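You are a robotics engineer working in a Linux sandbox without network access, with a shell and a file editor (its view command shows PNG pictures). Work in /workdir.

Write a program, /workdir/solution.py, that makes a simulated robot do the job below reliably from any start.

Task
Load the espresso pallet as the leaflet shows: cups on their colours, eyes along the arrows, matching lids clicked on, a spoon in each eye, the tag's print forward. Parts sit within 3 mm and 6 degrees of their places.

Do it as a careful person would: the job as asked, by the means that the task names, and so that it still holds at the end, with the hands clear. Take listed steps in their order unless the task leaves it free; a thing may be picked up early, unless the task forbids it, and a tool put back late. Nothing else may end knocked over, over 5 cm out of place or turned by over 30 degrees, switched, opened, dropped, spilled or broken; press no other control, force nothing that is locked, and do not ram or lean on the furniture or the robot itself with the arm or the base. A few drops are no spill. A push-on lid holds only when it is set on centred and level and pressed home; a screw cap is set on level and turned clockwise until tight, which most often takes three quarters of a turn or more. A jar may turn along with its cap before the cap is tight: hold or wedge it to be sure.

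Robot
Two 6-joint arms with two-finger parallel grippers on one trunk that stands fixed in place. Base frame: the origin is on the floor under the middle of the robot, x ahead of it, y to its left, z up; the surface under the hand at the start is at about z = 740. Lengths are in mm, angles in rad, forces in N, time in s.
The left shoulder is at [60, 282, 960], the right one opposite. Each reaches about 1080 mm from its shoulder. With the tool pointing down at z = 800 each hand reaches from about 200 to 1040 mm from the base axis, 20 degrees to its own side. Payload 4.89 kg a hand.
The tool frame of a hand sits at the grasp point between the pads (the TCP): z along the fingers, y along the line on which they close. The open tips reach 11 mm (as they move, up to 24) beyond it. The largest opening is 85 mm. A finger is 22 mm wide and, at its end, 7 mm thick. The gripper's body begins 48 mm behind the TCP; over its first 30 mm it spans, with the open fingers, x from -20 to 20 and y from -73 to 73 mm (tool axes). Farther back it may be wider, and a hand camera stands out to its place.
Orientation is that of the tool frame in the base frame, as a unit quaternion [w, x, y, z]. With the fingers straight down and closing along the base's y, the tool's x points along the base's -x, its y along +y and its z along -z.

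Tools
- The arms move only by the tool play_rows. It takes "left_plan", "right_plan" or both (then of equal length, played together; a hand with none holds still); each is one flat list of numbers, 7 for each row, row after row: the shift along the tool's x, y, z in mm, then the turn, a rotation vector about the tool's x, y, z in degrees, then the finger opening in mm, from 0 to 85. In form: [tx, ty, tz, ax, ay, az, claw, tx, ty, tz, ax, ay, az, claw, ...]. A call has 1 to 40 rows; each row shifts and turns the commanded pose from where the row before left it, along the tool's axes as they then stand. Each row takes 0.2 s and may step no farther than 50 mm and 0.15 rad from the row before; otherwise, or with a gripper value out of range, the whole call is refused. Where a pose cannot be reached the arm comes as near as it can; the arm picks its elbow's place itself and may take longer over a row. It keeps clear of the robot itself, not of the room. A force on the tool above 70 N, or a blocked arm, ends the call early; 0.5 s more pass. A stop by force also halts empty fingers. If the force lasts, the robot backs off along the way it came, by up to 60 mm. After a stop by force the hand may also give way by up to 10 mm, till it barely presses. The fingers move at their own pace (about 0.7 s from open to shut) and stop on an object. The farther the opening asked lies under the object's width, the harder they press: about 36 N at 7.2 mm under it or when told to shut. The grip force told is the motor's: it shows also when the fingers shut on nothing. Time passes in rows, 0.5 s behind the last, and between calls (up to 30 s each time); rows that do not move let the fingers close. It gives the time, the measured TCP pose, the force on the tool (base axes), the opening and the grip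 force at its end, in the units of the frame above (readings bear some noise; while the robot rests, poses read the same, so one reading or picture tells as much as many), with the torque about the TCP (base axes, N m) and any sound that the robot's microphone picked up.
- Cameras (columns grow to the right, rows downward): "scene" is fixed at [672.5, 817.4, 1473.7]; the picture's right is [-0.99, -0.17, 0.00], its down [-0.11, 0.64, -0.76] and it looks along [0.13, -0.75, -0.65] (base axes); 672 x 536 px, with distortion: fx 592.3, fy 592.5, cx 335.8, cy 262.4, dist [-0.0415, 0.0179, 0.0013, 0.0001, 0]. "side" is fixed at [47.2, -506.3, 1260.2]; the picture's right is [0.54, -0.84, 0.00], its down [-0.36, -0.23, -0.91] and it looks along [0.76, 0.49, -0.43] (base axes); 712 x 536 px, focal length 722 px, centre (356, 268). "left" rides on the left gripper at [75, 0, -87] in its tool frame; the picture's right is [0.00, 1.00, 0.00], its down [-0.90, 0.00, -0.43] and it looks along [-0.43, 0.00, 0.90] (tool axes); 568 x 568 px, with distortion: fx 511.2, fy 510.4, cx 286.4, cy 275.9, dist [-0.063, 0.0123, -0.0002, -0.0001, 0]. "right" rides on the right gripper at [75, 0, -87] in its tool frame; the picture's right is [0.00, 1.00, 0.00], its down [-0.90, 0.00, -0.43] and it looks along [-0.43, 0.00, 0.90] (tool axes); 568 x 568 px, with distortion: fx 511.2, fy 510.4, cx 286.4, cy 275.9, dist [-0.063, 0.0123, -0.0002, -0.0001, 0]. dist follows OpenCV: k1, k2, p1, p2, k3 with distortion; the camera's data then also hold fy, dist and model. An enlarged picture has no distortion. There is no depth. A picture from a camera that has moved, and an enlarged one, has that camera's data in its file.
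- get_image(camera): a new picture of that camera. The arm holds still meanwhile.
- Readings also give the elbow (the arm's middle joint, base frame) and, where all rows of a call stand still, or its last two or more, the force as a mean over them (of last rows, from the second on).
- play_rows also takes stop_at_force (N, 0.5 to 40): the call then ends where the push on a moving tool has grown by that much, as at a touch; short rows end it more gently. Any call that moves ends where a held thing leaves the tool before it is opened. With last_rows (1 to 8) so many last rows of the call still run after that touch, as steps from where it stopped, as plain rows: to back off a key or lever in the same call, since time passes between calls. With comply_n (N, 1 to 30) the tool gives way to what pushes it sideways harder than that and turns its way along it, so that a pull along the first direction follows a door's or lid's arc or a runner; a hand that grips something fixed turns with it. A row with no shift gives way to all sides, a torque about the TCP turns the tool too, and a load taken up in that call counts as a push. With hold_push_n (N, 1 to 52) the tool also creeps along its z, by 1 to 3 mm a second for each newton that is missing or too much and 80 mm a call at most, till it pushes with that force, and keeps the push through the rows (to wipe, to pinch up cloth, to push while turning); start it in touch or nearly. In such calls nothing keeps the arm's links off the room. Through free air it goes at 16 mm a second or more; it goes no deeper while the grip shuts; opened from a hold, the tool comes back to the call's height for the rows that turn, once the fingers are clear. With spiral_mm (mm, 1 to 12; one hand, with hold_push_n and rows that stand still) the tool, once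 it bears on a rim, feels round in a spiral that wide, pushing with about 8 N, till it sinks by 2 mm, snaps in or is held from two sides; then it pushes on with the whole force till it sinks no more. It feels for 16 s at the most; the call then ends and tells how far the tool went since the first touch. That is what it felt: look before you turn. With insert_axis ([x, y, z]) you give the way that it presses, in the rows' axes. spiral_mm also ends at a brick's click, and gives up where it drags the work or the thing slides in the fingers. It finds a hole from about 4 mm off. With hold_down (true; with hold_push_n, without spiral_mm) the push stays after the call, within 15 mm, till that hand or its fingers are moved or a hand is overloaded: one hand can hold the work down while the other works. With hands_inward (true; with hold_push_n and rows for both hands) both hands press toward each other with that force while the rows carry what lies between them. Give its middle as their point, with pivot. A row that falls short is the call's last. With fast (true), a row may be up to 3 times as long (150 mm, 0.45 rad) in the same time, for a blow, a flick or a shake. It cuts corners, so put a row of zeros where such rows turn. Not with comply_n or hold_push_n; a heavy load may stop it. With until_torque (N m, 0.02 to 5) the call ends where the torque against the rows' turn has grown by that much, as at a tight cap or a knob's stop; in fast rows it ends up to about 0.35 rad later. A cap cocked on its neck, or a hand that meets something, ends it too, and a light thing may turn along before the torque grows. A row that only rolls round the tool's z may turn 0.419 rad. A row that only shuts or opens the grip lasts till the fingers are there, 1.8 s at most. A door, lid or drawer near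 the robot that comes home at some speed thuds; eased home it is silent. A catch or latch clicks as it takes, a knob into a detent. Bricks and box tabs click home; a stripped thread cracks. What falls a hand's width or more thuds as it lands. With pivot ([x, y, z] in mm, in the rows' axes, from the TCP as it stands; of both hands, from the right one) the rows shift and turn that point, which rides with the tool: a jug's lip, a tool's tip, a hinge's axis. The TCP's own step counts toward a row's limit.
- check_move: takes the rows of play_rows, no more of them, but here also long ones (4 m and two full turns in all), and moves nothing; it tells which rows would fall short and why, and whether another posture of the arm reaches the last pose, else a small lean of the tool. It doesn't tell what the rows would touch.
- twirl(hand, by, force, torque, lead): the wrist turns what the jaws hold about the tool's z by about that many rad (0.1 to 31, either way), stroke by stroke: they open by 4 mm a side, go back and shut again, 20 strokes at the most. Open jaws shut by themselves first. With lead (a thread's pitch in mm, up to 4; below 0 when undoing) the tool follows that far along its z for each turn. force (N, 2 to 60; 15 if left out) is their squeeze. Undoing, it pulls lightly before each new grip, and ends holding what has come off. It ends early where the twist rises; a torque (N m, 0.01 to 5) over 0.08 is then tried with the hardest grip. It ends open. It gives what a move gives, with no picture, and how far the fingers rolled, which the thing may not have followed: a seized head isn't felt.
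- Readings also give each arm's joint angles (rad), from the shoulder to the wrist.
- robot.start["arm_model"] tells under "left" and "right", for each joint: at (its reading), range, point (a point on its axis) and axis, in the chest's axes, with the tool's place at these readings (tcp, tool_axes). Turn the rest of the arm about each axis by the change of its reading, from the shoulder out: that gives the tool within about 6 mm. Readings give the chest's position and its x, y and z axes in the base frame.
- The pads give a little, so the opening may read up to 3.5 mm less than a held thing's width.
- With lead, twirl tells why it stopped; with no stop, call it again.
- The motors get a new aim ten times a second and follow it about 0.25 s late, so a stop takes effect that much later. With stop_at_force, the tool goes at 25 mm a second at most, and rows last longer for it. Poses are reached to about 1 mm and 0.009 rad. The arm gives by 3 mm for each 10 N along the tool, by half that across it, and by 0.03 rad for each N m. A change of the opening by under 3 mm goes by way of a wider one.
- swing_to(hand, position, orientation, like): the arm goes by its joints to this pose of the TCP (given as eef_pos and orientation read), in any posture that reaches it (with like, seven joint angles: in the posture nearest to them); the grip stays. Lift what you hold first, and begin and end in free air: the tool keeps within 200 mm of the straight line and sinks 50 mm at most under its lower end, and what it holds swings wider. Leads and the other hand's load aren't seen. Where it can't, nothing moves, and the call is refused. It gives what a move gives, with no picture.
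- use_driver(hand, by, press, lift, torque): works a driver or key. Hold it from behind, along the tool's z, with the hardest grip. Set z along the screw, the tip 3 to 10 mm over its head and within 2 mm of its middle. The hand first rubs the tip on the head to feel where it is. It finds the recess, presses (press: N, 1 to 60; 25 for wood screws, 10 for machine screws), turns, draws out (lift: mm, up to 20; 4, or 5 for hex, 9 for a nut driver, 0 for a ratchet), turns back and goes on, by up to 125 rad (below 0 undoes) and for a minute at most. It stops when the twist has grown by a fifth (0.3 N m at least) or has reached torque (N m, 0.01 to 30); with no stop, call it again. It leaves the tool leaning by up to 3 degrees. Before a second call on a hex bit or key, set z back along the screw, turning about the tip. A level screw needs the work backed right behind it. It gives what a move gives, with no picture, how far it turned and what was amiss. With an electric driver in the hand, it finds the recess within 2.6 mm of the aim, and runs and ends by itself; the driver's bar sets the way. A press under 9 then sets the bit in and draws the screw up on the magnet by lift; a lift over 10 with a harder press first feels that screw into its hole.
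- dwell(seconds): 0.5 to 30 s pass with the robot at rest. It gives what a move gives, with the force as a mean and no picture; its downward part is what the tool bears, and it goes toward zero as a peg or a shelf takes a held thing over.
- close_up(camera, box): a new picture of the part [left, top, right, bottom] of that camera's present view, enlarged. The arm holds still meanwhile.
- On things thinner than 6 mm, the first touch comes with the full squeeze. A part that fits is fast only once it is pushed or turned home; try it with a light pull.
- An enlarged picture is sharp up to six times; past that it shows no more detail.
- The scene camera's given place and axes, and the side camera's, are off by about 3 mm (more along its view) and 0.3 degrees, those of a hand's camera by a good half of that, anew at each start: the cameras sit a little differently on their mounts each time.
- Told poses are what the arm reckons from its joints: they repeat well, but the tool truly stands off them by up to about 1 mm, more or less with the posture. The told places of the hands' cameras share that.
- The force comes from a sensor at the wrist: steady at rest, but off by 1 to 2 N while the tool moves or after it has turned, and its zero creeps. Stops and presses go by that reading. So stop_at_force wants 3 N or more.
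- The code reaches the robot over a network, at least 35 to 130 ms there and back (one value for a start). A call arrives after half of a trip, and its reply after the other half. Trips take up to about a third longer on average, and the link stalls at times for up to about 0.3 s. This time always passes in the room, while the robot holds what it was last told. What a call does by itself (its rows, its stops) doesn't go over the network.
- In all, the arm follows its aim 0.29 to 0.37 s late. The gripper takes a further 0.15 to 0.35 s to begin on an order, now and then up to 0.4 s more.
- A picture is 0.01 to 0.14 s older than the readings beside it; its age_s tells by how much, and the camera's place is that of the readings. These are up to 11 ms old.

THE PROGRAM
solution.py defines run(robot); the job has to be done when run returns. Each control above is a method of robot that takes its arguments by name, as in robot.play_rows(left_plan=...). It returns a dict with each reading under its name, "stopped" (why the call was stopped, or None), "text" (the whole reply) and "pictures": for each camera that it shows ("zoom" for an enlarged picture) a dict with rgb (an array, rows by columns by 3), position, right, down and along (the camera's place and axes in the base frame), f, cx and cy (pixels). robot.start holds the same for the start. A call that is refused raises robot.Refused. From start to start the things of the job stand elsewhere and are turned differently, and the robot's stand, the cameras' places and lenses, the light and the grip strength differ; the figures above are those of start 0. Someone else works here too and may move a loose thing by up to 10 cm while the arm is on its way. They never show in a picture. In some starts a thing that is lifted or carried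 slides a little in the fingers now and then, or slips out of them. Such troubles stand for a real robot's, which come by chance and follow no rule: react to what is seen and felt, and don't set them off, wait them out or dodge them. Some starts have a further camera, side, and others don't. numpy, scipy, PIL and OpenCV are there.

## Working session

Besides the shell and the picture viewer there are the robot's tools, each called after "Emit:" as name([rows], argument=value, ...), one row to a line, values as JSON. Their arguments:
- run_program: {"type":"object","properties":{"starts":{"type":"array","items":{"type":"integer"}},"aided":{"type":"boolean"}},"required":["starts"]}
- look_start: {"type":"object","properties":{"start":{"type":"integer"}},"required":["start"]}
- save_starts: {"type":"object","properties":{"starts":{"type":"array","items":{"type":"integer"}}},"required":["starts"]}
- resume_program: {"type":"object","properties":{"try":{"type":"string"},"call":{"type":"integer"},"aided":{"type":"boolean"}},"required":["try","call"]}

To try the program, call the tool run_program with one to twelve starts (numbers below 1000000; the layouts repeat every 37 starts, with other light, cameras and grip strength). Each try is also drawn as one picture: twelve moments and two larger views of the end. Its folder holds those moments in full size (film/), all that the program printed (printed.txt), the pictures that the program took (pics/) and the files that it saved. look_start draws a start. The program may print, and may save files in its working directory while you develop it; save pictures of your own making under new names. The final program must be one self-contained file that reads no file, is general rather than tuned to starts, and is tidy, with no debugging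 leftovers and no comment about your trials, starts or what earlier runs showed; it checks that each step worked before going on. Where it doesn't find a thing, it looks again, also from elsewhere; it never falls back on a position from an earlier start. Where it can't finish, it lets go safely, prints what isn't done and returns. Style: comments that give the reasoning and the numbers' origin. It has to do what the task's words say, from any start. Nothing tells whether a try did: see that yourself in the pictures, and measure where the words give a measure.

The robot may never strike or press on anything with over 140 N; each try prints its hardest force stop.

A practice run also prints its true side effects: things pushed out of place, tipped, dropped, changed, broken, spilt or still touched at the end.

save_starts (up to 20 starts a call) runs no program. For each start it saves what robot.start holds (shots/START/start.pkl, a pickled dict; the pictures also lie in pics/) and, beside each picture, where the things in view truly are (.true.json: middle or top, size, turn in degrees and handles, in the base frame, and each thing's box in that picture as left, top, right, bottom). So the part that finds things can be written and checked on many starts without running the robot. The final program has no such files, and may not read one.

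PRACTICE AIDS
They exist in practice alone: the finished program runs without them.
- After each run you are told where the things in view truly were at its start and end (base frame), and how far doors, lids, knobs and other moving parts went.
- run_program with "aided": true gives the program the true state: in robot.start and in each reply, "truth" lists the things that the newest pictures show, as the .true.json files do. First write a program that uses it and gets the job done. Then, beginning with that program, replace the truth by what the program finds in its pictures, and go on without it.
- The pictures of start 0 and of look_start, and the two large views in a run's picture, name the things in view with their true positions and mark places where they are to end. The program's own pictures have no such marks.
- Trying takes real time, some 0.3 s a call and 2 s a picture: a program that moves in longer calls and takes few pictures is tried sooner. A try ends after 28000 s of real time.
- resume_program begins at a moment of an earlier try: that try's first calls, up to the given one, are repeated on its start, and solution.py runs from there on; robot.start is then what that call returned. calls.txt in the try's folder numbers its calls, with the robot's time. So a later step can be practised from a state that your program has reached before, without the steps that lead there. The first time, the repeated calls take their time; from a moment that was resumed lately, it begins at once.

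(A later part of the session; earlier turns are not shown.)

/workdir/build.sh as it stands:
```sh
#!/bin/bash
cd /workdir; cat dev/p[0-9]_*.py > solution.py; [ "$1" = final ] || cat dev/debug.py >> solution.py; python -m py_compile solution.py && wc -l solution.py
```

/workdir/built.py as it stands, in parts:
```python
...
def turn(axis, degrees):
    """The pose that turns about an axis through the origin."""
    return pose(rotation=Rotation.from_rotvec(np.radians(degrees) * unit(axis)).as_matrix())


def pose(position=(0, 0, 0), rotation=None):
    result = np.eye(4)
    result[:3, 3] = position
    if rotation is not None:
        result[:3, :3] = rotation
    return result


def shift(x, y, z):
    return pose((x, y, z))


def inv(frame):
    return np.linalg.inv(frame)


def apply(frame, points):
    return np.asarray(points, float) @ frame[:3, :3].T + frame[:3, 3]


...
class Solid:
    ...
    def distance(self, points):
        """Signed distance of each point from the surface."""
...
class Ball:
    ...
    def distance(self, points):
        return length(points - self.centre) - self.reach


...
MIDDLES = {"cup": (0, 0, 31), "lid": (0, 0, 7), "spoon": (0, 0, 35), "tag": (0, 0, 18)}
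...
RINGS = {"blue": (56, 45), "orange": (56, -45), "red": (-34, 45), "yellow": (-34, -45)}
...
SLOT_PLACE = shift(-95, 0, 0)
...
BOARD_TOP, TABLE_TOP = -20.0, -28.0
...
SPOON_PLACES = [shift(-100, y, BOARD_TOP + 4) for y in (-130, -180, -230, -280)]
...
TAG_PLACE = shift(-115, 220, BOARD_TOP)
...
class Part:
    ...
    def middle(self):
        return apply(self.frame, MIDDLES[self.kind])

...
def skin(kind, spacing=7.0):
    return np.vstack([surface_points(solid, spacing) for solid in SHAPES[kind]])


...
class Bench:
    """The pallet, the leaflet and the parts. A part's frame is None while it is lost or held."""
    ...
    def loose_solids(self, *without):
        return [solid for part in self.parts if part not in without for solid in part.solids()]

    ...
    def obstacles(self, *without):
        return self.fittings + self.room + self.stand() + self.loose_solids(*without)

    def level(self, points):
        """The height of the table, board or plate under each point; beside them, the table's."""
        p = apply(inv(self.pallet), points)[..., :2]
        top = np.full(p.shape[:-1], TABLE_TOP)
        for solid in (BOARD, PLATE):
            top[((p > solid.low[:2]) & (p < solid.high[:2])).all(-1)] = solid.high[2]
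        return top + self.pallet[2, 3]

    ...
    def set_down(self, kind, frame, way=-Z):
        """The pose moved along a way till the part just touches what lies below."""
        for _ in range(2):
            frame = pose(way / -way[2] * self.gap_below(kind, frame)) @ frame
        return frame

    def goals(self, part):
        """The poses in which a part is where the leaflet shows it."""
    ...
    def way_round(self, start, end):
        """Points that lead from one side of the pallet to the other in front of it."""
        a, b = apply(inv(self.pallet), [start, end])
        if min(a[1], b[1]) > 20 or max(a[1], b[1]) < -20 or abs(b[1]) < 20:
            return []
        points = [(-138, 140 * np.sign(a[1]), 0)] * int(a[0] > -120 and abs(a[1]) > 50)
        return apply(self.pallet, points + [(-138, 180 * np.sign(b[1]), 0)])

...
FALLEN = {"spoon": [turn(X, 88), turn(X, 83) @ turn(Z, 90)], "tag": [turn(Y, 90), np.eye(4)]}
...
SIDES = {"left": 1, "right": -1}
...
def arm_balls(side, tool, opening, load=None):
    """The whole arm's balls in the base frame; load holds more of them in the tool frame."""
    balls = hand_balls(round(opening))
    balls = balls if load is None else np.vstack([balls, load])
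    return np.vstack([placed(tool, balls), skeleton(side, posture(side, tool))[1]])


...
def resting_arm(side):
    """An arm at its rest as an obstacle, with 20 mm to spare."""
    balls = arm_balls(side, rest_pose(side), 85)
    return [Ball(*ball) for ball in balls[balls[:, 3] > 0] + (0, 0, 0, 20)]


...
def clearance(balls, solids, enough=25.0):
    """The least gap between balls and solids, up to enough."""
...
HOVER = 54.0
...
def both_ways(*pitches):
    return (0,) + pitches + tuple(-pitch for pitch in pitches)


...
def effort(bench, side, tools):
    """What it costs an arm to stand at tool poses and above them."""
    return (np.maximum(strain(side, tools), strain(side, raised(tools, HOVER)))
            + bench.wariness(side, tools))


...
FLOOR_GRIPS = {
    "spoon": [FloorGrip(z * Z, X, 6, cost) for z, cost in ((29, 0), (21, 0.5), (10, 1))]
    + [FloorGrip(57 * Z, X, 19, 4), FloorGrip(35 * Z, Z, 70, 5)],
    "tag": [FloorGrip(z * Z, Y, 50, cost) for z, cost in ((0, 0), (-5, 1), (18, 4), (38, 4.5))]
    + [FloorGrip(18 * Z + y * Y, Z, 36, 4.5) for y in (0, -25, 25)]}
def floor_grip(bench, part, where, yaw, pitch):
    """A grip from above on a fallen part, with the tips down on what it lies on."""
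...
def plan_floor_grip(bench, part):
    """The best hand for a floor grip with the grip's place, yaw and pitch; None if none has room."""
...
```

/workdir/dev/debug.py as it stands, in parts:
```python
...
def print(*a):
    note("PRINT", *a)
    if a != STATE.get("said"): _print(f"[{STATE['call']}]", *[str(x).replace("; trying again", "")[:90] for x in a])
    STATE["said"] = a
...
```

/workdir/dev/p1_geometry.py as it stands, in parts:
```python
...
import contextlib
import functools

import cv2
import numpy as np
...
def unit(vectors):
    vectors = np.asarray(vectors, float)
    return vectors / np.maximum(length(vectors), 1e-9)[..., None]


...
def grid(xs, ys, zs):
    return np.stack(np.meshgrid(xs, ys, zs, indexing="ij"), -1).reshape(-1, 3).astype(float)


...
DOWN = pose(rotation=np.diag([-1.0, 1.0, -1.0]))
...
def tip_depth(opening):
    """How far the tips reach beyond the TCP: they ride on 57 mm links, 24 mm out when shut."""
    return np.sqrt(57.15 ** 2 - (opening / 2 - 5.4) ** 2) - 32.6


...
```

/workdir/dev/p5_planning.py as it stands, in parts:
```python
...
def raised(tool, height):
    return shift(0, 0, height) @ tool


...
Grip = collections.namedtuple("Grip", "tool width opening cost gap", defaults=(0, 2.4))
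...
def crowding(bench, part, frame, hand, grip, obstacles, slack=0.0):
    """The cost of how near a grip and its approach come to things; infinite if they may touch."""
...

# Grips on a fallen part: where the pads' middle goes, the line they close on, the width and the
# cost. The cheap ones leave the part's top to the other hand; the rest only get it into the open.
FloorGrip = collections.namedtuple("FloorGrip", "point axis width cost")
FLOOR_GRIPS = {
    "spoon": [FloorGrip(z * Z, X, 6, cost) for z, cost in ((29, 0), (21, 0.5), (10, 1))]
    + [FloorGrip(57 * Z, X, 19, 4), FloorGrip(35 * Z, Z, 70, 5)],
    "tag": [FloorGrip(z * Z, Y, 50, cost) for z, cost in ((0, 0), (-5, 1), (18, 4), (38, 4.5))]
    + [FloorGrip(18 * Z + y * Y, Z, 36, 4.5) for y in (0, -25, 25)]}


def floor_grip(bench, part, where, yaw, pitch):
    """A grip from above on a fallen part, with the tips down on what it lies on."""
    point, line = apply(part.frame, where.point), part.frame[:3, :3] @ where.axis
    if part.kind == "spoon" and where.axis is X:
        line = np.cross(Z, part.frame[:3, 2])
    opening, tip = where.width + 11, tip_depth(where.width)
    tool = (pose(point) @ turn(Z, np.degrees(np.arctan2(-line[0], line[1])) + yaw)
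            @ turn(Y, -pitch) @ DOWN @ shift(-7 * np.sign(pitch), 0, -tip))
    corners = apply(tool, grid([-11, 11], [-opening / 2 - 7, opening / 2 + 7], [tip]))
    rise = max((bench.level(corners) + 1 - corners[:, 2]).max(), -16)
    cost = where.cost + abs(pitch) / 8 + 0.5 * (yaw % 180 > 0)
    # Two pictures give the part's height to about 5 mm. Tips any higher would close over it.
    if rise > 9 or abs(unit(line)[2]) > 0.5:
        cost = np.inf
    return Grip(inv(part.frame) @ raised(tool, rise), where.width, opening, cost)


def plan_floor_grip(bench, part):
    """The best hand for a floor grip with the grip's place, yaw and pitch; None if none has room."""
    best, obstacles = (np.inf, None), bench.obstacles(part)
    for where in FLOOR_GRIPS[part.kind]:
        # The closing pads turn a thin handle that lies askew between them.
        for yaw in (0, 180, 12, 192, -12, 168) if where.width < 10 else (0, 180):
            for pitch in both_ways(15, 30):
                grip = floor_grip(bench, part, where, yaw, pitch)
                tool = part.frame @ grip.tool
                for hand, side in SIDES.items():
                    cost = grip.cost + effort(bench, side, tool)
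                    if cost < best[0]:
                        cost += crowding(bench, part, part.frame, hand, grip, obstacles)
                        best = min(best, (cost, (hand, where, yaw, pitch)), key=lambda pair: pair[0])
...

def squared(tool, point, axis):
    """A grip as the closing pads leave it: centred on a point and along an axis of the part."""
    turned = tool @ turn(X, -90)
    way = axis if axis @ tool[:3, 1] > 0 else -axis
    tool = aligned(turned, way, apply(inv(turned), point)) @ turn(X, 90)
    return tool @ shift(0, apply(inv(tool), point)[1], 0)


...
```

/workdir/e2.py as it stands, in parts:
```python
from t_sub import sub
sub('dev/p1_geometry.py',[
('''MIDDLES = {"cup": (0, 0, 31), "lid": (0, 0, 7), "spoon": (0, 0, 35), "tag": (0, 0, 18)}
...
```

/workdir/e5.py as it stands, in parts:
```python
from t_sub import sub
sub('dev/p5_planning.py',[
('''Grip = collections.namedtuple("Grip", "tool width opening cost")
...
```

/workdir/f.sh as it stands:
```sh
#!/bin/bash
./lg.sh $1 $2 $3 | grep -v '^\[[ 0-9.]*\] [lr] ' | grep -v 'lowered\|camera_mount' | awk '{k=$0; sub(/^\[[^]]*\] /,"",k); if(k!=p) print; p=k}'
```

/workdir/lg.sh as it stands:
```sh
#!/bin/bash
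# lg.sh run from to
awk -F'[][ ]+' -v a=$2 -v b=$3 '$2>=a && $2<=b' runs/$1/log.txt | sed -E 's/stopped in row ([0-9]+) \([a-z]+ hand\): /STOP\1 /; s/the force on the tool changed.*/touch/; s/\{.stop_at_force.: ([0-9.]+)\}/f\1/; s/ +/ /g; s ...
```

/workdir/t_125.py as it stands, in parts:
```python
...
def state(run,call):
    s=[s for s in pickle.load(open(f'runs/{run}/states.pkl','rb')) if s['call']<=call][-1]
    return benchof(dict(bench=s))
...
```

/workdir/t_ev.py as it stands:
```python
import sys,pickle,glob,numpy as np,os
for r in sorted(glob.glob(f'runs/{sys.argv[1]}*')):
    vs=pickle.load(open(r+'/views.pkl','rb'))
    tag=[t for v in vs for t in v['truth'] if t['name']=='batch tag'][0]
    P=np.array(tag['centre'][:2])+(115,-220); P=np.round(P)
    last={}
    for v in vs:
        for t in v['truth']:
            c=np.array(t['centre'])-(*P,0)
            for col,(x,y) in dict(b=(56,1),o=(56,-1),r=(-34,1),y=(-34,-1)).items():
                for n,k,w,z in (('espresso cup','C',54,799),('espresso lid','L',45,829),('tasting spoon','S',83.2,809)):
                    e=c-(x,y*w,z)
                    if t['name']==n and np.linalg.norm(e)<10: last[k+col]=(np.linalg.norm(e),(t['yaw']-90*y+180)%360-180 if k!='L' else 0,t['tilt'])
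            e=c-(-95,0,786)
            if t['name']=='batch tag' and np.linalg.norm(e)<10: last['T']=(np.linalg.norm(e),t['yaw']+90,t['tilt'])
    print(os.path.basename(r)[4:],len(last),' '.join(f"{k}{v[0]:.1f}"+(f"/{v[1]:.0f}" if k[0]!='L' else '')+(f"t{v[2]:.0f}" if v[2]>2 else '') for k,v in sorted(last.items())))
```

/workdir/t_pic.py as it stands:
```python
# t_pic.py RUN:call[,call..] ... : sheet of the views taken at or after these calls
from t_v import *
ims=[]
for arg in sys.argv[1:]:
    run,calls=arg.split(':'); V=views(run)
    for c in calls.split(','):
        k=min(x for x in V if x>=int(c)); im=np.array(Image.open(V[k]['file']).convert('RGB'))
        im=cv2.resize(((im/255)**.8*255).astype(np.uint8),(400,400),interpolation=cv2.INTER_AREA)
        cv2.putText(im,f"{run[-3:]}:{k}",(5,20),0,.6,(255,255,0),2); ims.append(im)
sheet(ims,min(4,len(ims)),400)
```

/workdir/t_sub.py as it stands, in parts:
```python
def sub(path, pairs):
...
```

```bash
cd /workdir && python t_ev.py 030 | tail -15; ./f.sh 030_start132 225 267 | cut -c1-220; python t_pic.py 030_start132:238,240,242 2>&1 | tail -3; ls runs/030_start132/pics | tail -12
```

```text
start129 13 Cb1.0/0 Co0.0/0 Cr1.0/0 Cy2.0/0 Lb1.0 Lo1.0 Lr1.4 Ly1.0 Sb0.2/-2 So1.3/0 Sr0.8/-1 Sy1.2/-1 T1.0/0
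start130 13 Cb1.0/1 Co0.0/-1 Cr1.0/1 Cy2.0/1 Lb1.4 Lo0.0 Lr0.0 Ly1.0 Sb1.3/-1 So1.0/-3 Sr0.2/-1 Sy1.2/0 T1.0/0
start131 13 Cb1.4/-1 Co2.0/-1 Cr1.4/-1 Cy1.0/-1 Lb1.4 Lo1.0 Lr1.0 Ly1.0 Sb2.1/-2 So1.2/-1 Sr1.0/-4 Sy0.2/-3 T0.0/0
start132 12 Cb1.0/1 Co2.0/0 Cr0.0/0 Cy2.0/0 Lb1.0 Lo1.0 Lr1.0 Ly1.0 Sb1.8/-2 So2.4/-1 Sr1.0/1 T0.0/0
start134 13 Cb1.0/0 Co1.0/-1 Cr0.0/-1 Cy1.0/0 Lb1.0 Lo1.0 Lr0.0 Ly1.0 Sb1.3/0 So1.0/1 Sr1.0/-2 Sy0.2/-5 T1.0/0
start141 13 Cb0.0/0 Co1.4/0 Cr1.0/1 Cy1.0/0 Lb1.0 Lo1.4 Lr1.0 Ly1.4 Sb0.8/0 So1.2/-1 Sr1.8/-1 Sy2.0/0 T1.0/0
start147 13 Cb1.0/-1 Co1.0/1 Cr0.0/1 Cy1.0/0 Lb1.0 Lo1.0 Lr0.0 Ly1.0 Sb1.2/0 So1.2/0 Sr1.3/-1 Sy1.2/0 T0.0/0
start148 13 Cb1.0/0 Co2.0/0 Cr0.0/0 Cy1.4/0 Lb0.0 Lo1.0 Lr0.0 Ly1.4 Sb1.2/-1 So1.6/0 Sr0.2/-1 Sy1.3/1 T1.0/0
start151 13 Cb2.0/1 Co0.0/0 Cr2.0/0 Cy1.0/1 Lb1.0 Lo0.0 Lr1.0 Ly1.0 Sb1.6/1 So0.2/0 Sr2.2/0 Sy1.3/0 T1.4/0
start156 13 Cb1.0/0 Co1.0/0 Cr1.0/0 Cy1.4/0 Lb0.0 Lo1.0 Lr0.0 Ly1.0 Sb1.2/-1 So1.6/-2 Sr1.0/0 Sy0.8/0 T0.0/0
start157 13 Cb0.0/0 Co0.0/0 Cr1.4/1 Cy0.0/0 Lb1.0 Lo1.0 Lr1.4 Ly0.0 Sb1.0/-2 So0.2/0 Sr1.2/-2 Sy1.0/-1 T1.0/0
start162 13 Cb1.0/1 Co2.0/-1 Cr0.0/1 Cy1.0/0 Lb1.0 Lo1.0 Lr1.0 Ly0.0 Sb0.2/0 So1.6/-5 Sr0.2/0 Sy1.0/0 T0.0/0
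[226 447.9] see_eye True [870.9 -127.6 768.6] h-89.7 T0.0 | err [-0.1 0.4 0.6] yaw 0.3 trueT 0 cpu 0.2
[230 453.2] see_eye True [870.9 -127.9 768.1] h-89.9 T0.0 | err [-0.1 0.1 0.1] yaw 0.1 trueT 0 cpu 0.2
[230 453.2] track orange spoon True [872. -164.9 773.9] h-1.1 T0.6 share 0.97 | err [1.9 0.7 -0.1] yaw -0.1 trueT 0 misfit [0.5 0.6]
[230 453.2] INSPECT orange spoon [0.5 0.6] ok
[230 453.2] LOAD yellow spoon
[230 453.2] PLAN yellow spoon right final [782.3 -166.5 791. ] h0.3 T0.0 lean 5/5 cost 0.0
[232 458.0] track yellow spoon True [715.6 -364.8 752.1] h0.9 T0.3 share 0.85 | err [0.6 0. 0.1] yaw 0.9 trueT 0 misfit 
[237 467.8] PRINT yellow spoon: STOP10 the held thing left the tool; the commanded pose is now the measured one; trying again
[240 472.2] spot_fallen yellow spoon 0.68 [738.6 -306.1 750.7] h170.5 T90.9 | err [1.5 0.4 0.1] yaw 179.5 trueT 88 cpu 14.2
[242 491.0] refind_fallen yellow spoon 0.49 [738. -306.7 751.8] h171.9 T92.5 | err [0.1 -0.1 0.3] yaw -179.1 trueT 88 cpu 0.6
[242 491.0] track yellow spoon True [738. -306.7 751.8] h171.9 T92.5 share 0.45 | err [0.1 -0.1 0.3] yaw -179.1 trueT 88 misfit 
[242 491.0] plan_floor_grip None cpu 0.5
[242 491.0] PRINT yellow spoon: the fingers have no room where it lies; trying again
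[243 493.6] plan_floor_grip None cpu 0.5
[243 493.6] PRINT yellow spoon: the fingers have no room where it lies; trying again
[243 493.6] plan_floor_grip None cpu 0.5
[243 493.6] PRINT yellow spoon: the fingers have no room where it lies; trying again
[243 493.6] plan_floor_grip None cpu 0.5
[243 493.6] PRINT yellow spoon: the fingers have no room where it lies; trying again
[243 493.6] plan_floor_grip None cpu 0.5
[243 493.6] PRINT yellow spoon: the fingers have no room where it lies; trying again
[243 493.6] plan_floor_grip None cpu 0.5
[243 493.6] PRINT yellow spoon: the fingers have no room where it lies; trying again
[243 493.6] plan_floor_grip None cpu 0.5
[243 493.6] PRINT yellow spoon: the fingers have no room where it lies; trying again
[243 493.6] plan_floor_grip None cpu 0.5
[243 493.6] PRINT yellow spoon: the fingers have no room where it lies; trying again
[243 493.6] plan_floor_grip None cpu 0.5
[243 493.6] PRINT yellow spoon: the fingers have no room where it lies; trying again
[243 493.6] plan_floor_grip None cpu 0.5
[243 493.6] PRINT yellow spoon: the fingers have no room where it lies; trying again
[243 493.6] plan_floor_grip None cpu 0.5
[243 493.6] PRINT yellow spoon: the fingers have no room where it lies; trying again
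[243 493.6] plan_floor_grip None cpu 0.5
[243 493.6] PRINT yellow spoon: the fingers have no room where it lies; trying again
[243 493.6] plan_floor_grip None cpu 0.5
[243 493.6] PRINT yellow spoon: the fingers have no room where it lies; trying again
[243 493.6] plan_floor_grip None cpu 0.5
[243 493.6] PRINT yellow spoon: the fingers have no room where it lies; trying again
[243 493.6] plan_floor_grip None cpu 0.5
[243 493.6] PRINT yellow spoon: the fingers have no room where it lies; trying again
[243 493.6] plan_floor_grip None cpu 0.5
[243 493.6] PRINT yellow spoon: the fingers have no room where it lies; trying again
[243 493.6] plan_floor_grip None cpu 0.5
[243 493.6] PRINT yellow spoon: the fingers have no room where it lies; trying again
[243 493.6] PRINT FAILED the yellow spoon can't be brought to its place
[245 507.4] LOAD tag
[245 507.4] PLAN tag left final [721. -84.3 768. ] h0.1 T0.0 lean 0/0 cost 0.0
[247 512.5] track tag True [699.9 135.6 747.5] h0.0 T0.5 share 0.86 | err [-0.2 0.7 -0.5] yaw 0.0 trueT 0 misfit 
[253 523.2] hold tag moved [-0.5 0.2 -0.1] [-0.2 1.2 0.1] share 0.94 | err [0.7 0.7 -0.7] yaw -0.0 trueT 1
[253 523.2] goal tag shift [-1.3 0.4 0. ] turn -0.1 
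[255 524.6] hold tag moved [-0.1 0. 0.1] [-0.1 0.1 -0. ] share 0.95 | err [0.5 0.5 -0.7] yaw 0.1 trueT 1
[255 524.6] goal tag shift [-1.1 0.3 0. ] turn -0.0 
[264 536.6] track tag True [721.5 -84.7 767.8] h0.2 T0.3 share 0.95 | err [1.6 0.3 -0.2] yaw 0.2 trueT 0 misfit [0.7 0.3]
[264 536.6] INSPECT tag [0.7 0.3] ok
278_right.json
278_right.png
281_right.json
281_right.png
286_left.json
286_left.png
293_left.json
293_left.png
295_zoom.json
295_zoom.png
304_left.json
304_left.png
```

View /workdir/v/a.png

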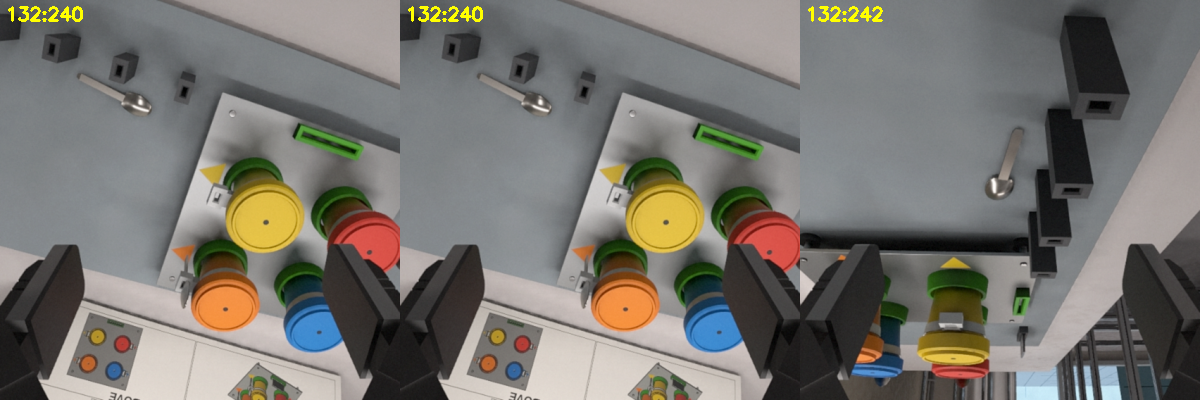

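```bash
cd /workdir && cat t_125.py t_why.py t_lib.py t_fall.py | head -150; cat dev/drops.py
```

```text
from t_v import *
import collections
def state(run,call):
    s=[s for s in pickle.load(open(f'runs/{run}/states.pkl','rb')) if s['call']<=call][-1]
    return benchof(dict(bench=s))
if __name__=='__main__':
  b=state('024_start125',33)
  for p in b.parts: print(p, p.frame[:3,3], heading(p.frame).round(), tilt(p.frame).round())
  p=b.cups['orange']; print(p.frame)
  for hand,side in SIDES.items():
    n=0
    for g in GRIPS['cup']:
        t=p.frame@g.tool
        s=max(strain(side,t),strain(side,raised(t,HOVER)))
        if np.isfinite(s):
            n+=1
            balls=arm_balls(side,t,g.opening)
            print(hand,round(float(s),1),round(180-tilt(t)),crowding(b,p,p.frame,hand,g,b.obstacles(p)), [round(clearance(balls,x),1) for x in (b.floors,b.stand(),b.loose_solids(p))])
from t_125 import *
def why(b,p,top=6):
    out=[]
    print(p,'at',apply(inv(b.pallet),p.middle()),'tilt',tilt(p.frame).round(),'pallet',b.pallet[:2,3],'leaflet',(inv(b.pallet)@b.leaflet)[:2,3])
    for hand,side in SIDES.items():
        for g in RESCUE_GRIPS[p.kind]:
            t=p.frame@g.tool
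            s=max(strain(side,t),strain(side,raised(t,HOVER)))
            if np.isfinite(s):
                balls=np.vstack([arm_balls(side,t,g.opening)+(0,0,h,0) for h in (0,20,HOVER)]+[arm_balls(side,t,g.width)])
                c=[round(float(clearance(balls,x)),1) for x in (b.floors,b.stand(),b.fittings,b.loose_solids(p))]
                out.append((min(c[0]*3,*c[1:]),hand,round(float(s),1),round(180-tilt(t)),round(heading(t)),c))
    print(len(out))
    for o in sorted(out,key=lambda o:-o[0])[:top]: print('  ',o)
if __name__=='__main__':
  for run,call,name in (('024_start118',58,'blue lid'),('024_start117',177,'yellow lid'),('024_start122',1487,'yellow cup'),('024_start126',447,'red lid')):
    b=state(run,call); why(b,[p for p in b.parts if str(p)==name][0],3)
import glob,pickle,json,os,sys
src=''.join(open(f).read() for f in sorted(glob.glob('/workdir/dev/p[0-9]_*.py')))
open('/workdir/built.py','w').write(src)
from built import *
np.set_printoptions(precision=2,suppress=True,linewidth=160)
def loadd(run,name,mount=None):
    d=pickle.load(open(f'/workdir/runs/{run}/{name}.pkl','rb')); return View(list(d['pictures'].values())[0],d.get('w',85),mount),d
def draw(view,outline,frame,own=(),others=(),im=None,z=1):
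    if im is None: im=cv2.resize((view.image**.8*255).astype(np.uint8),None,fx=z,fy=z,interpolation=cv2.INTER_CUBIC)
    e=visible_edges(view,outline,frame,own,others)
    if len(e[0]):
        n,o,s=match_edges(view,frame,e,2.5)
        for p,oo,ss in zip(view.project(apply(frame,e[0])),o,s):
            cv2.circle(im,tuple(((p+.5)*z*16-8).astype(int)),int(16*1.3),(0,255,0) if ss>.5 and abs(oo)<1.8 else (255,0,255),-1,cv2.LINE_AA,4)
    return im
def sheet(ims,cols,size,out='/workdir/v/a.png'):
    ims=[cv2.resize(i,(size,size),interpolation=cv2.INTER_AREA) for i in ims]
    while len(ims)%cols: ims.append(ims[0]*0)
    cv2.imwrite(out,np.vstack([np.hstack(ims[i:i+cols]) for i in range(0,len(ims),cols)])[...,::-1])
RUNS=[os.path.basename(r) for r in sorted(glob.glob('/workdir/runs/007_*'))]
from t_v import *
import time
ims=[]
for run in sys.argv[1:]:
  V=views(run)
  for c,v in V.items():
    view,_=getview(V,c)
    if v['held'] is not None or view.eye[2]<1000: continue
    b=benchof(v)
    for part in (b.spoons[0],b.tag):
        name={'spoon':'tasting spoon','tag':'batch tag'}[part.kind]
        ts=[t for t in v['truth'] if t['name']==name and (t['tilt']>20 or part.kind=='tag' and b.tag.frame is None)]
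        if part.kind=='tag' and b.tag.frame is not None: continue
        centre=view.on_level(view.centre,748)
        out=[]
        t0=time.time()
        im=None
        for p in centre+grid([-95,0,95],[-95,0,95],[0]):
            sure,f=spot_fallen(view,b,part,[p])
            if f is None: continue
            m=apply(f,MIDDLES[part.kind])
            d=min([length(view.project(m)-view.project(t['centre']))/view.scale(m) for t in ts],default=99)
            out.append(f"{sure:.2f}{'' if d<5 else '!'}")
            if sure>.1: im=draw(view,part_outline(part,f),f,im=im)
        print(run,c,part.kind,sum(view.shows(np.array(t['centre']),b.obstacles())[0] for t in ts),' '.join(sorted(out)[::-1]),round(time.time()-t0,1))
        if im is not None: cv2.putText(im,str(c),(5,25),0,.8,(255,255,0),2); ims.append(im)
sheet(ims[:12],4,480)

# forced drops (practice only)
def start_drops(robot):
    rng = np.random.default_rng(int(robot.start["pictures"]["left"]["rgb"].astype(int).sum()) + DROP_SEED)
    names = [f"{c} {k}" for k in DROP_KINDS if k != "tag" for c in RINGS] + ["tag"] * ("tag" in DROP_KINDS) * 2
    STATE["drops"] = set(rng.choice(names, DROP_COUNT, replace=False)); STATE["rng"] = rng
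_getattr = Spy.__getattr__
def dropping(self, name):
    call = _getattr(self, name)
    if name != "play_rows": return call
    def play(**k):
        if "drops" not in STATE: start_drops(self)
        h = "left" if "left_plan" in k else "right"
        arm = STATE["job"].arms[h]; rows = np.array(k[h + "_plan"]).reshape(-1, 7)
        if arm.part and str(arm.part) in STATE["drops"] and len(rows) >= 7 and len(k) == 1:
            STATE["drops"].discard(str(arm.part))
            n = int(STATE["rng"].integers(0, len(rows) - 1))
            rows = np.vstack([rows, [[0] * 7] * 3])[:n + 3]; rows[n:, 6] = min(arm.grip.width + 9, 85)
            rep = dict(call(**{h + "_plan": [float(x) for x in rows.ravel()]}))
            rep["stopped"] = f"FORCED DROP row {n}"
            return rep
        return call(**k)
    return play
Spy.__getattr__ = dropping
```

```bash
cd /workdir && cat t_v.py && cat > t_fg.py <<'EOF'
from t_125 import *
b=state('030_start132',243); p=b.spoons[3]
print(apply(inv(b.pallet),p.middle()),p.frame[:3,:3])
for where in FLOOR_GRIPS['spoon']:
    out=[]
    for yaw in (0,180,12,192,-12,168):
        for pitch in both_ways(15,30):
            g=floor_grip(b,p,where,yaw,pitch); t=p.frame@g.tool
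            for hand,side in SIDES.items():
                if np.isfinite(effort(b,side,t)):
                    balls=np.vstack([arm_balls(side,t,g.opening)+(0,0,h,0) for h in (0,10,22,36,HOVER)]+[arm_balls(side,t,g.width)])
                    c=[round(float(clearance(balls,x)),1) for x in (b.floors,b.fittings,b.loose_solids(p),resting_arm(-side))]
                    out.append((min(c[1:]),hand,yaw,pitch,g.cost,c))
    print(where)
    for o in sorted(out,key=lambda o:-o[0])[:4]: print('   ',o)
EOF
export OMP_NUM_THREADS=1 OPENBLAS_NUM_THREADS=1; python t_fg.py
```

```text
from t_lib import *
from PIL import Image
def views(run):
    vs=pickle.load(open(f'/workdir/runs/{run}/views.pkl','rb'))
    fs=sorted([p for p in glob.glob(f'/workdir/runs/{run}/pics/*.png') if not os.path.basename(p).startswith('000')],key=lambda p:int(os.path.basename(p).split('_')[0]))
    for v,f in zip(vs,fs[-len(vs):] if len(fs)>=len(vs) else fs): v['file']=f
    return {v['call']:v for v in vs}
def picture(f):
    j=json.load(open(f[:-4]+'.json'))
    j['rgb']=np.array(Image.open(f).convert('RGB'))
    return j
def getview(V,call):
    v=V[call]
    return View(picture(v['file']),v['opening'],v['mount']),v
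def benchof(v):
    b=Bench(v['bench']['pallet']); b.leaflet=v['bench']['leaflet']
    for p in b.parts: vars(p).update(v['bench']['parts'][str(p)])
    return b
def crop(view,im,p,r,z):
    c=view.project(p)*z; h=int(r*view.scale(p)*z)
    M=np.float32([[1,0,h-c[0]],[0,1,h-c[1]]]); return cv2.warpAffine(im,M,(2*h,2*h))
def hiders(view,v,*without):
    if not v['bench']: return []
    b=benchof(v); others=[s for p in b.parts if str(p) not in without for s in p.solids()]
    if v['held']:
        k=v['held'][0].split()[-1]; others+=[s.at(view.tool@inv(v['held'][1][0])) for s in SHAPES[k]]
    return others
[ -73.37 -187.78  -17.72] [[-0.98 -0.1   0.15]
 [ 0.14  0.06  0.99]
 [-0.11  0.99 -0.04]]
FloorGrip(point=array([ 0.,  0., 29.]), axis=array([1., 0., 0.]), width=6, cost=0)
    (-1.2, 'right', -12, 0, 0.5, [1.0, -1.2, 25.0, 25.0])
    (-1.2, 'right', 168, 0, 0.5, [1.0, -1.2, 25.0, 25.0])
    (-1.5, 'right', 12, 30, 4.25, [1.0, -1.5, 25.0, 25.0])
    (-1.5, 'right', 192, -30, 4.25, [1.0, -1.5, 25.0, 25.0])
FloorGrip(point=array([ 0.,  0., 21.]), axis=array([1., 0., 0.]), width=6, cost=0.5)
    (0.0, 'right', 12, 0, 1.0, [1.0, 0.0, 25.0, 25.0])
    (0.0, 'right', 192, 0, 1.0, [1.0, 0.0, 25.0, 25.0])
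    (-0.6, 'right', 12, 15, 2.875, [1.0, -0.6, 25.0, 25.0])
    (-0.6, 'right', 192, -15, 2.875, [1.0, -0.6, 25.0, 25.0])
FloorGrip(point=array([ 0.,  0., 10.]), axis=array([1., 0., 0.]), width=6, cost=1)
    (0.1, 'right', -12, -30, 5.25, [1.0, 0.1, 22.2, 25.0])
    (-0.6, 'right', -12, 15, 3.375, [1.0, -0.6, 25.0, 25.0])
    (-0.6, 'right', 168, -15, 3.375, [1.0, -0.6, 25.0, 25.0])
    (-1.5, 'left', 12, -30, 5.25, [1.0, -1.5, 25.0, 25.0])
FloorGrip(point=array([ 0.,  0., 57.]), axis=array([1., 0., 0.]), width=19, cost=4)
    (-0.6, 'right', -12, 0, 4.5, [1.0, -0.6, 25.0, 25.0])
    (-0.6, 'right', 168, 0, 4.5, [1.0, -0.6, 14.9, 25.0])
    (-1.2, 'right', -12, 15, 6.375, [1.0, -1.2, 25.0, 25.0])
    (-1.2, 'right', 168, -15, 6.375, [1.0, -1.2, 25.0, 25.0])
FloorGrip(point=array([ 0.,  0., 35.]), axis=array([0., 0., 1.]), width=70, cost=5)
    (4.6, 'right', 12, -30, 9.25, [1.0, 4.6, 24.0, 25.0])
    (2.3, 'right', 12, -15, 7.375, [1.0, 2.3, 25.0, 25.0])
    (-1.1, 'right', 0, 0, 5.0, [1.0, -1.1, 25.0, 25.0])
    (-2.4, 'right', 12, 0, 5.5, [1.0, -2.4, 25.0, 25.0])
```

```bash
cd /workdir && cat > t_fmc.py <<'EOF'
from t_125 import *
import time
rng=np.random.default_rng(int(sys.argv[1])); N=int(sys.argv[2]); kind=sys.argv[3]
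def bench_at(px,py):
    b=Bench(shift(px,py,768)); b.leaflet=b.pallet@shift(230,0,TABLE_TOP)
    for c in RINGS:
        b.cups[c].frame=b.goals(b.cups[c])[0]; b.cups[c].eye_seen=True; b.lids[c].frame=b.goals(b.lids[c])[0]
    return b
res=[]
while len(res)<N:
    b=bench_at(rng.choice([815,815,865,915]),rng.choice([-85,15,65,115]))
    k=rng.integers(0,4)
    if kind=='tag': k=4
    for s in b.spoons[:k]: s.frame=b.goals(s)[0]
    p=b.spoons[k] if kind=='spoon' else b.tag
    # along the carry
    if kind=='spoon':
        a=SPOON_PLACES[k][:3,3]; e=(inv(b.pallet)@b.goals(p)[0])[:3,3]
    else: a=TAG_PLACE[:3,3]; e=SLOT_PLACE[:3,3]
    pts=[a]+[apply(inv(b.pallet),v) for v in (b.way_round(apply(b.pallet,a),apply(b.pallet,e)) if kind=='spoon' else [])]+[e]
    i=rng.integers(0,len(pts)-1); q=pts[i]+rng.random()*(pts[i+1]-pts[i])+rng.normal(0,30,3)
    f=pose(apply(b.pallet,q))@turn(Z,rng.uniform(0,360))@FALLEN[kind][0]@inv(pose(MIDDLES[kind]))
    f=b.set_down(kind,f); pts_=apply(f,skin(kind))
    if np.ptp(b.level(pts_))>0 or min(s.distance(pts_).min() for s in b.obstacles(p))<0 or b.floors[0].distance(pts_).max()>40: continue
    p.frame=f
    t0=time.time(); r=plan_floor_grip(b,p)
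    res.append(r is not None)
    if r is None:
        m=apply(inv(b.pallet),p.middle()); print('none',b.pallet[:2,3],k,m.round(),'dir',np.degrees(np.arctan2(f[1,2],f[0,2])).round(),round(time.time()-t0,1))
print(sum(res),len(res))
EOF
export OMP_NUM_THREADS=1 OPENBLAS_NUM_THREADS=1; (python t_fmc.py 1 250 spoon > o1.txt &) ; python t_fmc.py 2 150 tag > o2.txt; sleep 20; cat o1.txt o2.txt
```

```text
none [815.  65.] 4 [-76.  67.   2.] dir -12.0 0.3
149 150
```

```bash
cd /workdir && sleep 30; cat o1.txt
```

```text
none [815. 115.] 3 [ -38. -119.  -18.] dir -19.0 0.1
none [815. -85.] 1 [-62. 112. -18.] dir -177.0 0.1
none [865. -85.] 2 [ -75. -188.  -18.] dir -103.0 0.4
none [815. -85.] 2 [-120. -235.  -18.] dir 117.0 0.5
none [865.  65.] 0 [-124. -140.  -18.] dir 105.0 0.6
none [865.  65.] 0 [-119.  -66.  -18.] dir -89.0 0.1
none [865.  65.] 3 [ -92. -142.  -18.] dir 40.0 0.6
none [915. -85.] 1 [-67. 115. -18.] dir 169.0 0.1
none [815. -85.] 3 [ -34. -129.  -18.] dir -179.0 0.4
none [915.  15.] 3 [-122. -244.  -18.] dir 86.0 0.4
none [915. 115.] 0 [-61. 113. -18.] dir 11.0 0.1
none [815. -85.] 2 [ -72. -172.  -18.] dir 47.0 0.4
none [915.  65.] 2 [  42. -140.  -18.] dir -37.0 0.1
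none [815. 115.] 3 [ -83. -137.  -18.] dir -83.0 0.5
none [915.  65.] 2 [ -69. -169.  -18.] dir -114.0 0.4
none [865. -85.] 3 [ -70. -135.  -18.] dir 22.0 0.4
none [815.  65.] 3 [-123. -235.  -18.] dir 124.0 0.6
none [915. -85.] 1 [ -81. -180.  -18.] dir -107.0 0.4
none [915.  15.] 3 [ -73. -270.  -18.] dir 95.0 0.4
none [915. 115.] 3 [-23. -85.   2.] dir -176.0 0.3
none [815.  65.] 0 [-121. -188.  -18.] dir -65.0 0.7
none [915. 115.] 1 [ -71. -154.  -18.] dir -93.0 0.5
none [865. -85.] 0 [-129.  -82.  -18.] dir 111.0 0.2
none [915.  65.] 3 [ -78. -163.  -18.] dir -78.0 0.5
none [815.  65.] 3 [-111. -234.  -18.] dir 111.0 0.6
none [915. 115.] 3 [ -78. -212.  -18.] dir 95.0 0.5
none [815.  15.] 2 [ -68. -229.  -18.] dir -100.0 0.6
none [915. 115.] 3 [-109. -175.  -18.] dir -134.0 0.6
none [865.  65.] 3 [-122. -227.  -18.] dir -103.0 0.7
none [865. -85.] 2 [ -74. -197.  -18.] dir 74.0 0.4
none [915. -85.] 0 [-123. -172.  -18.] dir -77.0 0.5
none [815.  15.] 3 [ -74. -207.  -18.] dir -71.0 0.7
none [865. -85.] 3 [ -89. -218.  -18.] dir -34.0 0.5
none [815.  15.] 3 [ -79. -222.  -18.] dir -50.0 0.6
none [915. -85.] 1 [ -73. -163.  -18.] dir -66.0 0.5
none [815. -85.] 3 [ -78. -181.  -18.] dir 98.0 0.5
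none [815. -85.] 1 [-117. -187.  -18.] dir -99.0 0.5
none [865. -85.] 3 [ -74. -201.  -18.] dir 103.0 0.5
none [915.  65.] 2 [-128. -236.  -18.] dir -106.0 0.7
none [915. -85.] 2 [ 28. -69.   2.] dir 143.0 0.2
none [915. 115.] 1 [ -83. -187.  -18.] dir -106.0 0.5
none [815.  65.] 2 [ -75. -158.  -18.] dir -88.0 0.8
none [915. -85.] 3 [ -68. -207.  -18.] dir -81.0 0.4
none [865.  15.] 1 [  6. 110. -18.] dir 171.0 0.1
none [915.  65.] 0 [-122. -141.  -18.] dir 103.0 0.7
none [815.  15.] 0 [-100. -111.  -18.] dir -174.0 0.1
none [915.  15.] 3 [ -51. -136.  -18.] dir 55.0 0.3
none [815. 115.] 0 [-129.  -36.  -18.] dir -106.0 0.2
202 250
```

```bash
cd /workdir && cat t_sub.py && cat > e8.py <<'EOF'
from t_sub import sub
sub('dev/p5_planning.py',[
(('''# Grips on a fallen part: where''','''def squared('''),
'''# Grips on a fallen part: where the pads' middle goes, the line they close on, the width and the
# cost. The cheap ones leave the part's top to the other hand; the rest only get it into the open.
FloorGrip = collections.namedtuple("FloorGrip", "point axis width cost")
FLOOR_GRIPS = {
    "spoon": [FloorGrip(z * Z, X, 6, cost) for z, cost in (
        (29, 0), (25, 0.3), (21, 0.5), (17, 0.7), (13, 0.9), (9, 1), (4, 3), (34, 4))]
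    + [FloorGrip(57 * Z, X, 19, 4)] + [FloorGrip(35 * Z + x * X, Z, 70, 5) for x in (0, 7, -7)],
    "tag": [FloorGrip(z * Z, Y, 50, cost) for z, cost in ((0, 0), (-5, 1), (18, 4), (38, 4.5))]
    + [FloorGrip(18 * Z + y * Y, Z, 36, 4.5) for y in (0, -25, 25)]}


def floor_grip(bench, part, where, yaw, pitch, gap):
    """A grip from above on a fallen part, with the tips down on what it lies on."""
    point, line = apply(part.frame, where.point), part.frame[:3, :3] @ where.axis
    if part.kind == "spoon" and where.axis is X:
        line = np.cross(Z, part.frame[:3, 2])
    # What lies askew across the 22 mm wide pads needs that much more room between them.
    askew = abs(np.tan(np.radians(yaw)))
    opening, tip = where.width + max(11, round(6 + 22 * askew)), tip_depth(where.width)
    tool = (pose(point) @ turn(Z, np.degrees(np.arctan2(-line[0], line[1])) + yaw)
            @ turn(Y, -pitch) @ DOWN @ shift(-7 * np.sign(pitch), 0, -tip))
    corners = apply(tool, grid([-11, 11], [-opening / 2 - 7, opening / 2 + 7], [tip]))
    rise = max((bench.level(corners) + 1 - corners[:, 2]).max(), -16)
    cost = where.cost + abs(pitch) / 8 + 2.5 * askew + 8 * askew ** 2
    # Two pictures give the part's height to about 5 mm. Tips any higher would close over it.
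    if rise > 9 or abs(unit(line)[2]) > 0.5:
        cost = np.inf
    return Grip(inv(part.frame) @ raised(tool, rise), where.width, opening, cost, gap)


def plan_floor_grip(bench, part):
    """The best hand for a fallen part and the arguments for its floor_grip; None if none has room.

    Where the usual gap can't be kept, the fingers may all but brush things: they stop at a touch.
    """
    best, obstacles = (np.inf, None), bench.obstacles(part)
    for gap, yaws in ((2.4, both_ways(12)), (0.3, both_ways(12, 24, 36))):
        for where in FLOOR_GRIPS[part.kind]:
            # The closing pads turn a spoon that lies askew between them.
            for yaw, flip, pitch in itertools.product(yaws if where.width < 20 else [0], (0, 180),
                                                      both_ways(15, 30)):
                way = where, yaw + flip, pitch, gap
                grip = floor_grip(bench, part, *way)
                for hand, side in SIDES.items():
                    cost = grip.cost + effort(bench, side, part.frame @ grip.tool)
                    if cost < best[0]:
                        cost += crowding(bench, part, part.frame, hand, grip, obstacles)
                        best = min(best, (cost, (hand, *way)), key=lambda pair: pair[0])
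        if best[1]:
            break
    return best[1]


def squared('''),])
sub('dev/p1_geometry.py',[('import functools\n','import functools\nimport itertools\n')])
EOF
python e8.py; grep -n "def squared" -B3 -A2 dev/p5_planning.py
```

```text
def sub(path, pairs):
    s=open(path).read()
    for a,b in pairs:
        if isinstance(a,tuple):
            i=s.index(a[0]); j=s.index(a[1],i) if a[1] else len(s); s=s[:i]+b+s[j:]
        else:
            assert a in s,a; s=s.replace(a,b)
    open(path,'w').write(s)
407-    return best[1]
408-
409-
410:def squared(def squared(tool, point, axis):
411-    """A grip as the closing pads leave it: centred on a point and along an axis of the part."""
412-    turned = tool @ turn(X, -90)
```

```bash
cd /workdir && sed -i 's/^def squared(def squared(/def squared(/' dev/p5_planning.py && export OMP_NUM_THREADS=1 OPENBLAS_NUM_THREADS=1; python - <<'EOF'
s=open('t_fmc.py').read()
s=s.replace("    if r is None:\n","    G.append(r and r[4]); T.append(time.time()-t0)\n    if r is None:\n").replace("res=[]","res=[];G=[];T=[]").replace("print(sum(res),len(res))","print(sum(res),len(res),collections.Counter(G),np.percentile(T,[50,90,100]))")
open('t_fmc.py','w').write(s)
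EOF
(python t_fmc.py 1 200 spoon > o1.txt &) ; python t_fmc.py 3 200 spoon > o2.txt; sleep 15; cat o1.txt o2.txt
```

```text
none [815.  15.] 2 [  2. -54.   2.] dir 71.0 5.5
none [915. 115.] 3 [ -84. -221.  -18.] dir 87.0 4.0
198 200 Counter({2.4: 187, 0.3: 11, None: 2}) [0.17 1.24 5.54]
```

```bash
cd /workdir && sleep 15; cat o1.txt; grep -n "choice" dev/p6_acting.py; grep -n "plan_floor_grip" dev/debug.py; cat one.sh mk.py
```

```text
349:        choice = plan_floor_grip(bench, part)
350:        if choice is None:
352:        arm, where, grip = self.arms[choice[0]], choice[1], floor_grip(bench, part, *choice[1:])
357:        grip = floor_grip(bench, part, *choice[1:])
73:spy_on("plan_floor_grip", lambda r, *a: r and (r[0], *r[1], *r[2:]))
#!/bin/bash
# one.sh RUN CALL "part name"
cat > s5.py <<F
def test(job):
    for arm in job.arms.values():
        if arm.aim[2, 3] < 900: arm.play([within_reach(arm.side, raised(arm.aim, 40))])
    old = job.open_steps
    job.open_steps = lambda: [p for p in old() if str(p) == "$3"]
    job.load()
F
python mk.py $1 $2 s5.py
# mk.py RUN CALL script : solution.py that resumes with the state of RUN at CALL and runs test(job)
import sys,pickle,glob,base64,json,os,subprocess
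run,call,script=sys.argv[1],int(sys.argv[2]),sys.argv[3]
subprocess.run(['./build.sh'])
vs=pickle.load(open(f'runs/{run}/views.pkl','rb'))
mounts={v['hand']:v['mount'] for v in vs}
if os.path.exists(f'runs/{run}/states.pkl'):
    b=[s for s in pickle.load(open(f'runs/{run}/states.pkl','rb')) if s['call']<=call][-1]
    mounts=b['mounts']
else: b=[v for v in vs if v['call']>=call and v['bench']][0]['bench']
lens={h:json.load(open(f'runs/{run}/pics/000_{h}.json')) for h in ('left','right')}
def plain(o):
    import numpy as np
    if isinstance(o,np.ndarray): return {'__a':o.tolist()}
    if isinstance(o,np.generic): return o.item()
    if isinstance(o,dict): return {k:plain(v) for k,v in o.items()}
    return o
blob=json.dumps(plain(dict(mounts=mounts,bench=b,lens=lens)))
open('solution.py','a').write(f'''
import json
SAVED = json.loads({blob!r}, object_hook=lambda d: np.array(d["__a"]) if "__a" in d else d)
def resumed(robot):
    robot.start = dict(robot.start, pictures={{h: dict(l, rgb=np.zeros((568, 568, 3), np.uint8)) for h, l in SAVED["lens"].items()}})
    job = Job(robot)
    for h, arm in job.arms.items():
        arm.mount = SAVED["mounts"][h]; arm.claw = min(arm.width(), 85)
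    job.bench = b = Bench(SAVED["bench"]["pallet"]); b.leaflet = SAVED["bench"]["leaflet"]
    for p in b.parts: vars(p).update(SAVED["bench"]["parts"][str(p)])
    test(job)
_run = resumed
'''+open(script).read())
```

```bash
cd /workdir && tail -3 o1.txt; ./one.sh 030_start132 243 "yellow spoon"
```

```text
none [815. 115.] 3 [ -83. -137.  -18.] dir -83.0 4.1
none [915. -85.] 2 [ 28. -69.   2.] dir 143.0 1.5
197 200 Counter({2.4: 174, 0.3: 23, None: 3}) [0.2  2.12 5.06]
2525 solution.py
```

Emit:
resume_program(try="030_start132", call=243, aided=true)

```text
start 132: the program ran to its end; ended at 501 s after 3 calls; force stops 0; side effects: none; picture: runs/031_start132/film.png
truly, at the start (base frame, mm): espresso cup middle [863.0, 311.0, 759.0], turned 172.0 degrees; tasting spoon middle [715.0, -215.0, 787.0], turned -90.0 degrees; espresso cup middle [891.0, 101.0, 779.0], turned 172.0 degrees; tasting spoon middle [715.0, -265.0, 787.0], turned -90.0 degrees; espresso cup middle [719.0, 232.0, 779.0], turned -88.0 degrees; tasting spoon middle [715.0, -315.0, 787.0], turned -90.0 degrees; espresso cup middle [1018.0, 202.0, 771.0], turned 133.0 degrees; tasting spoon middle [715.0, -365.0, 787.0], turned -90.0 degrees; batch tag middle [700.0, 135.0, 766.0], turned -90.0 degrees; espresso lid middle [825.0, -275.0, 755.0], turned 120.0 degrees; espresso lid middle [873.0, -477.0, 747.0], turned -81.0 degrees; espresso lid middle [636.0, -9.0, 751.0], turned 8.0 degrees; espresso lid middle [919.0, -242.0, 755.0], turned 155.0 degrees; espresso pallet middle [815.0, -85.0, 765.0], turned -90.0 degrees; cup set board middle [800.0, -85.0, 768.0], turned -90.0 degrees
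truly, at the end (base frame, mm): espresso cup middle [871.0, -30.0, 799.0], turned 91.0 degrees; tasting spoon middle [871.0, 0.0, 809.0], turned 88.0 degrees; espresso cup middle [871.0, -137.0, 799.0], turned -90.0 degrees; tasting spoon middle [780.0, -2.0, 809.0], turned 91.0 degrees; espresso cup middle [781.0, -31.0, 799.0], turned 90.0 degrees; tasting spoon middle [870.0, -166.0, 809.0], turned -91.0 degrees; espresso cup middle [781.0, -137.0, 799.0], turned -90.0 degrees; tasting spoon middle [743.0, -272.0, 750.0], turned -99.0 degrees; batch tag middle [700.0, 135.0, 766.0], turned -90.0 degrees; espresso lid middle [871.0, -39.0, 829.0], turned 120.0 degrees; espresso lid middle [871.0, -129.0, 829.0], turned -45.0 degrees; espresso lid middle [781.0, -39.0, 829.0], turned -7.0 degrees; espresso lid middle [781.0, -129.0, 829.0], turned 170.0 degrees
[1] FAILED the yellow spoon can't be brought to its place
calls 3 t 500.8 cpu 1
```

```bash
cd /workdir && sed -i 's/^    test(job)$/    for p in b.parts: p.tries = 0\n    test(job)/' mk.py && ./one.sh 030_start132 243 "yellow spoon"
```

```text
2525 solution.py
```

Emit:
resume_program(try="030_start132", call=243, aided=true)

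```text
start 132: the program ran to its end; ended at 758 s after 92 calls; force stops 0; side effects: none; picture: runs/032_start132/film.png
truly, at the start (base frame, mm): espresso cup middle [863.0, 311.0, 759.0], turned 172.0 degrees; tasting spoon middle [715.0, -215.0, 787.0], turned -90.0 degrees; espresso cup middle [891.0, 101.0, 779.0], turned 172.0 degrees; tasting spoon middle [715.0, -265.0, 787.0], turned -90.0 degrees; espresso cup middle [719.0, 232.0, 779.0], turned -88.0 degrees; tasting spoon middle [715.0, -315.0, 787.0], turned -90.0 degrees; espresso cup middle [1018.0, 202.0, 771.0], turned 133.0 degrees; tasting spoon middle [715.0, -365.0, 787.0], turned -90.0 degrees; batch tag middle [700.0, 135.0, 766.0], turned -90.0 degrees; espresso lid middle [825.0, -275.0, 755.0], turned 120.0 degrees; espresso lid middle [873.0, -477.0, 747.0], turned -81.0 degrees; espresso lid middle [636.0, -9.0, 751.0], turned 8.0 degrees; espresso lid middle [919.0, -242.0, 755.0], turned 155.0 degrees; espresso pallet middle [815.0, -85.0, 765.0], turned -90.0 degrees; cup set board middle [800.0, -85.0, 768.0], turned -90.0 degrees
truly, at the end (base frame, mm): espresso cup middle [871.0, -30.0, 799.0], turned 91.0 degrees; tasting spoon middle [871.0, 0.0, 809.0], turned 88.0 degrees; espresso cup middle [871.0, -137.0, 799.0], turned -90.0 degrees; tasting spoon middle [780.0, -2.0, 809.0], turned 91.0 degrees; espresso cup middle [781.0, -31.0, 799.0], turned 90.0 degrees; tasting spoon middle [870.0, -166.0, 809.0], turned -91.0 degrees; espresso cup middle [781.0, -138.0, 799.0], turned -89.0 degrees; tasting spoon middle [781.0, -166.0, 809.0], turned 89.0 degrees; batch tag middle [700.0, 135.0, 766.0], turned -90.0 degrees; espresso lid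 middle [871.0, -39.0, 829.0], turned 120.0 degrees; espresso lid middle [871.0, -129.0, 829.0], turned -45.0 degrees; espresso lid middle [781.0, -39.0, 829.0], turned -7.0 degrees; espresso lid middle [781.0, -129.0, 829.0], turned 170.0 degrees; espresso pallet middle [815.0, -85.0, 765.0], turned -90.0 degrees; cup set board middle [800.0, -85.0, 768.0], turned -90.0 degrees; cup pallet leaflet middle [1096.0, -120.0, 873.0], turned -94.0 degrees
[7] yellow spoon: the fingers missed it
[15] yellow spoon: it is no longer where it was
calls 92 t 757.8 cpu 88
```

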